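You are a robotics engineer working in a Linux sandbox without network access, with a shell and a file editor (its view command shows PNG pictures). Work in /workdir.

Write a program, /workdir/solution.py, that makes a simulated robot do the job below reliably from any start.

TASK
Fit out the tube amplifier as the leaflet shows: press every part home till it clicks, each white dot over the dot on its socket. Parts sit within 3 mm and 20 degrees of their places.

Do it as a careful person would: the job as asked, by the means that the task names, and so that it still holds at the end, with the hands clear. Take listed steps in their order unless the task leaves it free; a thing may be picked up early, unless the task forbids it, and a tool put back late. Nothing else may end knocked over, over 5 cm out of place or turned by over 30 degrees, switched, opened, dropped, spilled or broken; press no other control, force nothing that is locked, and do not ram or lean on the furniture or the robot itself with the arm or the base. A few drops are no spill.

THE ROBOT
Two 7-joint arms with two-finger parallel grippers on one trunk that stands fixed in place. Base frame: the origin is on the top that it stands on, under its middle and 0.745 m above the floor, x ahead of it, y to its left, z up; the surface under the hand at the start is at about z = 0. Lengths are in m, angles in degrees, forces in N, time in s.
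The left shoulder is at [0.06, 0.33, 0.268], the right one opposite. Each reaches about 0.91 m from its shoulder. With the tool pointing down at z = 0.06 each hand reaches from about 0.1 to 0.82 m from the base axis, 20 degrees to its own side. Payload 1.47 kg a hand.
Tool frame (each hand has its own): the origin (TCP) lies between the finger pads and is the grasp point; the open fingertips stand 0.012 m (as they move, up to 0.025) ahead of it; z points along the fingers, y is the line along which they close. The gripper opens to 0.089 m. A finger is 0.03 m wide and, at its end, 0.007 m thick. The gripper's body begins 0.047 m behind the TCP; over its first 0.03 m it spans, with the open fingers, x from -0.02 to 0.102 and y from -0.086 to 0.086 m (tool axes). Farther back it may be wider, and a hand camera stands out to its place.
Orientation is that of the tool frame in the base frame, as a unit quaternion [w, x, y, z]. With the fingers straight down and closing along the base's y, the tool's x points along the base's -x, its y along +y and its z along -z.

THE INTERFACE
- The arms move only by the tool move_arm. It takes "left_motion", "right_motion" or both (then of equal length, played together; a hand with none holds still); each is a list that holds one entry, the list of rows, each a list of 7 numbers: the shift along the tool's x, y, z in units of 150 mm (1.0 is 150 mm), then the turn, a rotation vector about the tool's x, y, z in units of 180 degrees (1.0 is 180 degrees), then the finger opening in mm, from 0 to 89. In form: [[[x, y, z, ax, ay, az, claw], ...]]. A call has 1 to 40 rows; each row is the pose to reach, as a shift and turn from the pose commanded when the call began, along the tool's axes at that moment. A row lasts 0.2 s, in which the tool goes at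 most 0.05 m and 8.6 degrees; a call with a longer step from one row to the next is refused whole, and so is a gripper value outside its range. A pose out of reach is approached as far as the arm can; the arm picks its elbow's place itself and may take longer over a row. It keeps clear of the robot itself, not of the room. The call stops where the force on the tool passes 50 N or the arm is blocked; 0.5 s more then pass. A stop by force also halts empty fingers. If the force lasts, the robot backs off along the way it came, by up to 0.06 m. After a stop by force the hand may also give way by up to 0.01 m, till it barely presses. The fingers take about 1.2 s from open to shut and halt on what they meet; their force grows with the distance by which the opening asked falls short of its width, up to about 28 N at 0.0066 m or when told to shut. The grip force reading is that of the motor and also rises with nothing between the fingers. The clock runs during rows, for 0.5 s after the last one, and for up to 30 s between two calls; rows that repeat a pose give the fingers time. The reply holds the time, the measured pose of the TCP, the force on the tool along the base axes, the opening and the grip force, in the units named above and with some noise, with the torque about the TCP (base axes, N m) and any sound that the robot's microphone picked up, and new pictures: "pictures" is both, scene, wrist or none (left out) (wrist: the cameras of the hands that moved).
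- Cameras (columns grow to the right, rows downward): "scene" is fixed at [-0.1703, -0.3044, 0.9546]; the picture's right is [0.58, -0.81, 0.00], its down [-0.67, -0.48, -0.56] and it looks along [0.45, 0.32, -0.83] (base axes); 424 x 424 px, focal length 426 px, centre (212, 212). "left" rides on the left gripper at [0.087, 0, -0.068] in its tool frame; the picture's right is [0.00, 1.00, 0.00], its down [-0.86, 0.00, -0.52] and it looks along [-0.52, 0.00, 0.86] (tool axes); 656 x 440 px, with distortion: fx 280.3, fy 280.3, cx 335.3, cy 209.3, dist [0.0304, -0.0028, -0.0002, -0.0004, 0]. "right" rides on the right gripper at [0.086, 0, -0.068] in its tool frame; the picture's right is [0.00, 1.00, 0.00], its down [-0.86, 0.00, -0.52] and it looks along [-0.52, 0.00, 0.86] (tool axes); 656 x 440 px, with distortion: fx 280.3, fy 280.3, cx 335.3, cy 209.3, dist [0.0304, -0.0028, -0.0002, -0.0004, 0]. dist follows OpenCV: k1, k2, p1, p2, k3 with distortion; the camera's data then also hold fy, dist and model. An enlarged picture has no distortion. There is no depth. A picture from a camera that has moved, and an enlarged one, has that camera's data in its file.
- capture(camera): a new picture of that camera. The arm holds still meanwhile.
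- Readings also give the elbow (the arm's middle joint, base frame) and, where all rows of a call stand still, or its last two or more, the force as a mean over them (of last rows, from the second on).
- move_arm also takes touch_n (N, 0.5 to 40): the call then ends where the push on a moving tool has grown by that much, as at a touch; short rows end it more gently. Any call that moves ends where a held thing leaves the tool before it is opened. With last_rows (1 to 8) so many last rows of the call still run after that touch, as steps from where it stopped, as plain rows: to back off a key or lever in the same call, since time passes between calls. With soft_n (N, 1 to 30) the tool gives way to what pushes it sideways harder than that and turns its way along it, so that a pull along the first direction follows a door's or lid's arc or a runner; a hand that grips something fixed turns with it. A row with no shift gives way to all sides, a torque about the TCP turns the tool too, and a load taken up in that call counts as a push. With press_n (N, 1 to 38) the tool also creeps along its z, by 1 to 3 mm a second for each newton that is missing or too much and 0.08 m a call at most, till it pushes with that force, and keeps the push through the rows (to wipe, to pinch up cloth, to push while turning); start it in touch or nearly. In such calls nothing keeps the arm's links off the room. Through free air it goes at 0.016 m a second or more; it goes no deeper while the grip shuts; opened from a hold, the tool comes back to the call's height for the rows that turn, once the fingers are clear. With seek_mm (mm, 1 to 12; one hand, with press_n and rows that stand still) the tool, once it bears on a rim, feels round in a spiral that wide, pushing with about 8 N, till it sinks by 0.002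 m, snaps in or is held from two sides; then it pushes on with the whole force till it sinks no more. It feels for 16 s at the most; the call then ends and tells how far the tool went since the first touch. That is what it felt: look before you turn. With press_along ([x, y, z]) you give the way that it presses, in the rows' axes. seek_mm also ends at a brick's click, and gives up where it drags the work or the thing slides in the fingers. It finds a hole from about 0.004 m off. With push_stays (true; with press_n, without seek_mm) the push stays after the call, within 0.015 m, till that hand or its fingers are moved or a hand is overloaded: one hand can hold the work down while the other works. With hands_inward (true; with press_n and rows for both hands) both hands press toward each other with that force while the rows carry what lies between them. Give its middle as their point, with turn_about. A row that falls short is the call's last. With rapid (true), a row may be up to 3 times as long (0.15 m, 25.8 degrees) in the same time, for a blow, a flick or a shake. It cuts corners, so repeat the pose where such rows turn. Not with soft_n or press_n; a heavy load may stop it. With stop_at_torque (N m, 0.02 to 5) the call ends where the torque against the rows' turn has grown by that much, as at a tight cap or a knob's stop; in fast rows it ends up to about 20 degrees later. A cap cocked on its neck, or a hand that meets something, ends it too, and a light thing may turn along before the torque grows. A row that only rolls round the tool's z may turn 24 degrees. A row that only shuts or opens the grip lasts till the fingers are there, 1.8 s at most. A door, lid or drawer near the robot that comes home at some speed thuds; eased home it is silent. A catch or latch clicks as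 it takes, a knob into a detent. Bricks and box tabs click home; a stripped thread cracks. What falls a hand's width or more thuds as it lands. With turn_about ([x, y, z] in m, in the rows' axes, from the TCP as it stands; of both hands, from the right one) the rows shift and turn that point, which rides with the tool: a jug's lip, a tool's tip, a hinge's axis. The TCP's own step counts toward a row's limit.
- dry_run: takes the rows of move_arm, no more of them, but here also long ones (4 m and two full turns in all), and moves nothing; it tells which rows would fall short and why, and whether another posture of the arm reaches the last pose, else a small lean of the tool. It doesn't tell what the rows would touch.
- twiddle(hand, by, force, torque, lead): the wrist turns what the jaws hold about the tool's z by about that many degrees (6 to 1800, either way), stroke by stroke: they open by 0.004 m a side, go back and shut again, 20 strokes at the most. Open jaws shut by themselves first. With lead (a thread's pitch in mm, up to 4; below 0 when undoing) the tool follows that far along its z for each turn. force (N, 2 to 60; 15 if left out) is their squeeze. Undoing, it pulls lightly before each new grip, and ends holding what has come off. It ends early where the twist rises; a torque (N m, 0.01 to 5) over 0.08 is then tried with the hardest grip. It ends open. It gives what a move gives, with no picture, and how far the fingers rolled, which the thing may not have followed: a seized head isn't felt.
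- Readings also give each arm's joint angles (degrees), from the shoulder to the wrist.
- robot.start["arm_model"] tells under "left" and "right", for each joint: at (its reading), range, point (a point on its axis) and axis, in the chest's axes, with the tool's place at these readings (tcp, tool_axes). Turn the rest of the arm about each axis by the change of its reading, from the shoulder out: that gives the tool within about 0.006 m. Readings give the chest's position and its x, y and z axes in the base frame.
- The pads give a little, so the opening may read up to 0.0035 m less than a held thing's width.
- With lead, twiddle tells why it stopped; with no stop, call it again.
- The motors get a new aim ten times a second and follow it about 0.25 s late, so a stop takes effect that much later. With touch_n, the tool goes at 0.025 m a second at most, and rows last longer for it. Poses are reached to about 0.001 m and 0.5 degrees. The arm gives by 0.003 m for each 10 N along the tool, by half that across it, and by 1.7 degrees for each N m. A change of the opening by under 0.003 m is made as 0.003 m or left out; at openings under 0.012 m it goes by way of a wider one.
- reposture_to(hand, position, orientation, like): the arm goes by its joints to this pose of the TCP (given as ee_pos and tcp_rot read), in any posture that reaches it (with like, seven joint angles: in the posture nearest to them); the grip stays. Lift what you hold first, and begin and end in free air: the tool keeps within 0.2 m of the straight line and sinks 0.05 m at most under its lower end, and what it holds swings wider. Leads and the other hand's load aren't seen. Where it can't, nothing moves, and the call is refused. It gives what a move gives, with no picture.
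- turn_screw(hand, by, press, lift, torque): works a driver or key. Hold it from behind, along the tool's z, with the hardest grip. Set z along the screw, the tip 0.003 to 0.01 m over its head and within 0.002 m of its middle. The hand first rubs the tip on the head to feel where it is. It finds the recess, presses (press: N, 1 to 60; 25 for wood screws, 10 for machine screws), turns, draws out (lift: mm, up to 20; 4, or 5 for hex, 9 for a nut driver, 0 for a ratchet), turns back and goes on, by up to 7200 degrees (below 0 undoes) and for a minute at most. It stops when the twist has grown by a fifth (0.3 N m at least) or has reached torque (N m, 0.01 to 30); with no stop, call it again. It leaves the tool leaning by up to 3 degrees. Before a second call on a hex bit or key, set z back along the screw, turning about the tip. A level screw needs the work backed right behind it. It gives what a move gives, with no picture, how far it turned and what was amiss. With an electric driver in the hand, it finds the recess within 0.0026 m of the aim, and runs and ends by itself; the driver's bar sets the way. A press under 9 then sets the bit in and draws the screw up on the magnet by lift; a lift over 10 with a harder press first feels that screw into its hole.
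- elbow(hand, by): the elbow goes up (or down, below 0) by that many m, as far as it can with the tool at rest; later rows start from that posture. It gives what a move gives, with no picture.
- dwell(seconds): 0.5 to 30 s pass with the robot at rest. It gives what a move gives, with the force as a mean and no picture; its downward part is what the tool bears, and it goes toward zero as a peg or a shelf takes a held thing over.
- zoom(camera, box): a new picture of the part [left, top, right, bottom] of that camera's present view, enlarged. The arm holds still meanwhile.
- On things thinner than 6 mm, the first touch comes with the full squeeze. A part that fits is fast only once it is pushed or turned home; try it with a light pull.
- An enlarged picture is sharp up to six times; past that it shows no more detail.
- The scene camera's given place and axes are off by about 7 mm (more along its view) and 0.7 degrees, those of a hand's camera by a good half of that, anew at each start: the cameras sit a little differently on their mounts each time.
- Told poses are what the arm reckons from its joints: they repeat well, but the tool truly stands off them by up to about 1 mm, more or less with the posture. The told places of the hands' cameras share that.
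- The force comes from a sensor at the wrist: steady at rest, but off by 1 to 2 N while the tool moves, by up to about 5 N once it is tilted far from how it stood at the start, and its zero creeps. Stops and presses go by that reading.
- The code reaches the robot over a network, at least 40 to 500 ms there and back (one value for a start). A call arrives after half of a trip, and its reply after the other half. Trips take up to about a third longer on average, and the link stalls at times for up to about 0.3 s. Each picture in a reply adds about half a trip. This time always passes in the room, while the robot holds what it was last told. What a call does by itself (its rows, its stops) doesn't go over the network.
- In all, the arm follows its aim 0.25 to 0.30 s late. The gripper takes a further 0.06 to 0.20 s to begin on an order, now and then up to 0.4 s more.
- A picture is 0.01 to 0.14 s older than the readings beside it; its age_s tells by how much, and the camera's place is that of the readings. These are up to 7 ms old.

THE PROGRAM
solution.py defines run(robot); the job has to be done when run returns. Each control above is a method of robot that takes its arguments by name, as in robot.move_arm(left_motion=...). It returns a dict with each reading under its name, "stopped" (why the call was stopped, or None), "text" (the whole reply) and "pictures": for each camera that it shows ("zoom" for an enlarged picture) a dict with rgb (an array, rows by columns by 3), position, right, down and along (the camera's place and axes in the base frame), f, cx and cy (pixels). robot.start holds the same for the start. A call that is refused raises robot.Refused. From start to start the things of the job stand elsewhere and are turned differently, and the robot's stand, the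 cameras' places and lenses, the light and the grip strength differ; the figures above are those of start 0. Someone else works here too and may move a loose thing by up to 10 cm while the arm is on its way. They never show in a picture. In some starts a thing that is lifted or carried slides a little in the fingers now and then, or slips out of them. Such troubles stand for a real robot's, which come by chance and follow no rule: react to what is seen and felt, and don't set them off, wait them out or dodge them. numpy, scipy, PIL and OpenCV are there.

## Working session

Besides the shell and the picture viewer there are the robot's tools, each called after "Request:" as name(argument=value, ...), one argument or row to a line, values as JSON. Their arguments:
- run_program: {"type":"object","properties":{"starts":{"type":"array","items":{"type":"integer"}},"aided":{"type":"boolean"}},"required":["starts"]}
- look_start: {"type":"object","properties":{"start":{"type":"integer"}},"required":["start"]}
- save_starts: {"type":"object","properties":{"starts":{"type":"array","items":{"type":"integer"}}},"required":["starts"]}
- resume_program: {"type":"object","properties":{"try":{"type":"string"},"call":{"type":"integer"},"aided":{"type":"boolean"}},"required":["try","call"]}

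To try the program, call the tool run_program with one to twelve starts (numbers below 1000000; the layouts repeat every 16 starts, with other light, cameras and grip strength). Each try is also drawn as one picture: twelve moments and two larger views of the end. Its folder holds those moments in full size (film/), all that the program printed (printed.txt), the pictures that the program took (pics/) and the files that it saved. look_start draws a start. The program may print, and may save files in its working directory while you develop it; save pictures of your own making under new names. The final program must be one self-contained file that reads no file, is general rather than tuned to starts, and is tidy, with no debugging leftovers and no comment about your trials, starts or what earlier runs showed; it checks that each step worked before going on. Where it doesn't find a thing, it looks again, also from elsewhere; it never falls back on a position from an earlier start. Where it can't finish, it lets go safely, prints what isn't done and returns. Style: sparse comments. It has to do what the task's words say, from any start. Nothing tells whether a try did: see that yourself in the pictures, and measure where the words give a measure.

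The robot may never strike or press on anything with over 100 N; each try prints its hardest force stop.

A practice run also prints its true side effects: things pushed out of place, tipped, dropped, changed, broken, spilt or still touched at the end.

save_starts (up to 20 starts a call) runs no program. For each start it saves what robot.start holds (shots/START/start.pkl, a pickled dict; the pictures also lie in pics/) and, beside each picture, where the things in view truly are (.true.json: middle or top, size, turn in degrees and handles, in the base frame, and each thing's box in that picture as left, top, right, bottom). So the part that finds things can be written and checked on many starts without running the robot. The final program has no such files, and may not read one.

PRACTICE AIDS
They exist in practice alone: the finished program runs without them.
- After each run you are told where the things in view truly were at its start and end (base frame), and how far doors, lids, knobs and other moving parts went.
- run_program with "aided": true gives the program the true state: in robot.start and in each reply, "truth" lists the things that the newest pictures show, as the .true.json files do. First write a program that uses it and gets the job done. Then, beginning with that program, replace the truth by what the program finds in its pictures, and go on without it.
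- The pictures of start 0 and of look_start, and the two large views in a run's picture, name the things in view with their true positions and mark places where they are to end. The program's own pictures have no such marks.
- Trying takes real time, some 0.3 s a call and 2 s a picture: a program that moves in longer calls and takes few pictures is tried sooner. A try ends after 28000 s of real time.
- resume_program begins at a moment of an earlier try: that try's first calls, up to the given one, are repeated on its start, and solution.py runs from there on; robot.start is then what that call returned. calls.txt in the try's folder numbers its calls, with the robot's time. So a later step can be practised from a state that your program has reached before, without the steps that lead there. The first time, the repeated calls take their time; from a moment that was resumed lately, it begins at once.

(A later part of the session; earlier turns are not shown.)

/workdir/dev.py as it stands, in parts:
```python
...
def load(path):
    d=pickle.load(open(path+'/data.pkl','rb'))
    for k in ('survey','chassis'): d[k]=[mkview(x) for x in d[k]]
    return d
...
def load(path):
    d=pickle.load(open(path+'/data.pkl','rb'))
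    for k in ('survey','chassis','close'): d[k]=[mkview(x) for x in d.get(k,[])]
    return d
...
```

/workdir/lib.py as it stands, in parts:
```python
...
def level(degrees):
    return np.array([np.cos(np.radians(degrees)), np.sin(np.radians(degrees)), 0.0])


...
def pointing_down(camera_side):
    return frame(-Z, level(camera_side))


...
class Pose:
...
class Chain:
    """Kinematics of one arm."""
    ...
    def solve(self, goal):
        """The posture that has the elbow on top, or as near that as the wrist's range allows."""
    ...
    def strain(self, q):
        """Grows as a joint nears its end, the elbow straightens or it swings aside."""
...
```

```bash
cd /workdir && export OMP_NUM_THREADS=1 && cat exp/d1.py | head -30; cat runs/026_start0/log.txt | cut -c1-200 | head -30; cat > tmp/q4.py <<'E'
import sys; sys.path.insert(0,'/workdir')
from lib import *; import pickle
np.set_printoptions(precision=1,suppress=True)
s=pickle.load(open('/workdir/shots/0/start.pkl','rb'))
c=Chain(s['arm_model']['left'],Pose(np.array(s['chest position']),np.array(s['chest axes']).T))
print(np.degrees(c.low),np.degrees(c.high))
for r,z in ((.21,.07),(.185,.12),(.2,.07),(.17,.12),(.25,.07),(.15,.2),(.15,.3)):
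    q=c.solve(Pose(c.shoulder*[1,1,0]+r*level(-40)+Z*z,pointing_down(-40))); print(r,z,np.degrees(q),round(c.strain(q),2))
E
python3 tmp/q4.py; grep -n -i -A22 "press_home" runs/020_start54/log.txt | tail -26 | cut -c1-170
```

```text
def dry(hand,poses):
    steps=[hand.aim.inverse()@p for p in poses]
    rows=[[*map(float,s.p/.15),*map(float,rotvec(s.R)/np.pi),40.] for s in steps]
    return SPY.dry_run(**{hand.name+'_motion':[rows]})['text']
DATA=[]
def ray(hand,c,way,z,yaw,far=.30,step=.006):
    poses=[Pose(c+level(way)*(far-step*k)+Z*z,pointing_down(yaw)) for k in range(38)]; t=dry(hand,poses)
    m=re.search(r'\(row (\d+): ([^;]*)',t)
    if not m: return 'free'
    k=int(m.group(1))-1; DATA.append((hand.name,tup(poses[k]),m.group(2),[h.q.copy() for h in SPY.job.hands])); return f"{1000*(far-step*k):.0f}{'' if 'other arm' in t else '['+m.group(2)[-22:]+']'}"
def run(robot):
    global SPY
    SPY=Spy(robot); J=SPY.job=Job(SPY); L,R=J.hands
    try:
        c=L.chain.shoulder*[1,1,0]
        for hd in (15,50,90,125):
            J.travel(L,Pose(c+level(hd)*.33+Z*.36,pointing_down(hd))); log('LEFT',hd,np.degrees(L.q))
            for dy in (0,100,-60):
                J.travel(R,Pose(np.array([.30,.05,.22]),pointing_down(-15+dy)))
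                for z in (.07,.13,.21): log(dy,z,[(way,ray(R,c,way,z,-15+dy)) for way in (-25,-50,-77)])
        for yaw in (180,135,90,45):
            J.travel(R,Pose(np.array([.30,.05,.22]),pointing_down(yaw)))
            for z in (.07,.2): log('mast',yaw,z,[(y,ray(R,Y*y,0,z,yaw,.22)) for y in (-.06,0,.06)])
        J.travel(R,Pose(np.array([.25,.0,.3]),pointing_down(0))); J.travel(R,R.camera_at(np.array([.30,-.1,.25]),np.array([0,0,.12]),0)) if 0 else 0
    except Exception: log(traceback.format_exc())
    pickle.dump(DATA,open('dry.pkl','wb'))
[1 4s] LEFT 15 [-15.1 -28.4   0.1 122.    0.1  86.3  -0.1]
[5 9s] 0 0.07 [(-25, "126[ meet the robot's body]"), (-50, '156'), (-77, '174')]
[8 9s] 0 0.13 [(-25, '138'), (-50, '174'), (-77, '180')]
[11 9s] 0 0.21 [(-25, '132'), (-50, '168'), (-77, '198')]
[15 15s] 100 0.07 [(-25, "138[ meet the robot's body]"), (-50, '162'), (-77, '174')]
[18 15s] 100 0.13 [(-25, '132'), (-50, '168'), (-77, '204')]
[21 15s] 100 0.21 [(-25, '168'), (-50, '186'), (-77, '234')]
[25 22s] -60 0.07 [(-25, '120'), (-50, '156'), (-77, '174')]
[28 22s] -60 0.13 [(-25, '126'), (-50, '162'), (-77, '186')]
[31 22s] -60 0.21 [(-25, '168'), (-50, '162'), (-77, '192')]
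[32 27s] LEFT 50 [-50.7 -28.2   0.4 121.8   0.3  86.4  -0.3]
[36 30s] 0 0.07 [(-25, '168'), (-50, '174'), (-77, '180')]
[39 30s] 0 0.13 [(-25, '180'), (-50, '174'), (-77, '180')]
[42 30s] 0 0.21 [(-25, '180'), (-50, '192'), (-77, '204')]
[46 36s] 100 0.07 [(-25, '174'), (-50, '174'), (-77, '180')]
[49 36s] 100 0.13 [(-25, '180'), (-50, '174'), (-77, '186')]
[52 36s] 100 0.21 [(-25, '210'), (-50, '186'), (-77, '234')]
[56 43s] -60 0.07 [(-25, '168'), (-50, '174'), (-77, '180')]
[59 43s] -60 0.13 [(-25, '174'), (-50, '186'), (-77, '180')]
[62 43s] -60 0.21 [(-25, '198'), (-50, '192'), (-77, '198')]
[63 48s] LEFT 90 [-87.  -28.3  -2.2 122.   -1.1  86.4   1.3]
[67 50s] 0 0.07 [(-25, '174'), (-50, '180'), (-77, '156')]
[70 50s] 0 0.13 [(-25, '180'), (-50, '186'), (-77, '162')]
[73 50s] 0 0.21 [(-25, '198'), (-50, '192'), (-77, '198')]
[77 56s] 100 0.07 [(-25, '174'), (-50, '180'), (-77, "162[ meet the robot's body]")]
[80 56s] 100 0.13 [(-25, '180'), (-50, '180'), (-77, '162')]
[83 56s] 100 0.21 [(-25, '192'), (-50, '204'), (-77, '198')]
[87 64s] -60 0.07 [(-25, '174'), (-50, '180'), (-77, '156')]
[90 64s] -60 0.13 [(-25, '180'), (-50, '180'), (-77, '162')]
[93 64s] -60 0.21 [(-25, '186'), (-50, '198'), (-77, '198')]
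[-175. -116. -175.   -3. -175.  -95. -175.] [175. 118. 175. 181. 175. 178. 175.]
0.21 0.07 [ 40.  -39.8   0.  179.3  -0.   40.5  -0. ] 0.7
0.185 0.12 [ 40.  -60.9   0.  178.5  -0.   62.4  -0. ] 0.56
0.2 0.07 [ 40.  -43.9   0.  181.2  -0.   42.7  -0. ] inf
0.17 0.12 [ 40.  -68.    0.  180.6  -0.   67.4  -0. ] inf
0.25 0.07 [ 40.  -26.9   0.  172.   -0.   34.9  -0. ] 0.01
0.15 0.2 [ 40.  -76.3   0.  169.5  -0.   86.8  -0. ] 0.0
0.15 0.3 [ 40. -69.   0. 151.  -0.  98.  -0.] 0.0
1260-[3454 5309s] take left [460. 138.  12.] 
1261-[3459 5318s]     grip crown cost 0.0 lean 8 w 19.0 open 35 F [0.  0.8 0.8]
1262-[3459 5318s]     before true-est [-0.3  0.3 -1.2] tilt 0 12 yaw -113.0 -126
1263-[3460 5320s]     width 19.2 force [-0.2  0.7  0.7]
1264-[3461 5322s] inspect left
1265-[3470 5336s]     measure [-2.3  1.2  2.3 -1.4  1.7  2.4] 0.1 5
--
1269:[3471 5336s] press_home left
1270-[3475 5344s]     chassis [2.4 0.5 0. ] 0.35 354
1271-[3475 5344s]     hover true-est [-2.2  0.3  0.8] tilt 7 0 yaw 160.0 149
1272-[3476 5345s]     seat (0.11, -0.085) bias [ 0.  -0.1 -0.4] tool x -152 chassis -91
1273-[3503 5372s]     probe
1274-        (0, 0) z 56.7 F [ 0.   0.1 -0.2] T [-10.  10. -10.]
1275-        (1.3, 0) z 57.2 F [-2.5  0.3  1.1] T [20. 70.  0.]
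1276-        (2.6, 0) z 56.8 F [-3.1  0.   1.3] T [60. 90. 20.]
1277-        (0, 2.6) z 57.3 F [-0.7 -0.6  0.7] T [ 60. -10.  10.]
1278-        (0, 1.3) z 49.7 F [-0.3 -2.8  0.9] T [-30.  10.   0.]
1279-        (-1.3, 0) z 55.3 F [ 0.1 -0.3 -0.1] T [70. 10. 20.]
1280-        (-2.6, 0) z 57.3 F [ 0.1 -0.1  0.9] T [ 50. -50.   0.]
1281-        (0, -2.6) z 57.2 F [-0.4  0.2  0.9] T [10. 20.  0.]
1282-        (0, -1.3) z 57.1 F [ 0.1 -0.1  0.5] T [50. 20.  0.]
1283-[3505 5374s]     enter [0.  1.3 0. ] False 49.8 [-0.8 -2.4  0.2] [-50.  20. -10.]
1284-[3506 5377s]     push False 49.0 [-0.7 -1.4  1.8]
1285-[3509 5380s]     unsnapped true-est [-0.2  0.6  3. ] tilt 0 0 yaw 170.0 -91
1286-[3511 5386s]     thumb False False [ 0.5 -1.4  4.1] [-0.8  0.9  4. ]
1287-[3513 5387s]     home true-est [-0.2 -0.4  3. ] tilt 0 0 yaw 171.0 -91
```

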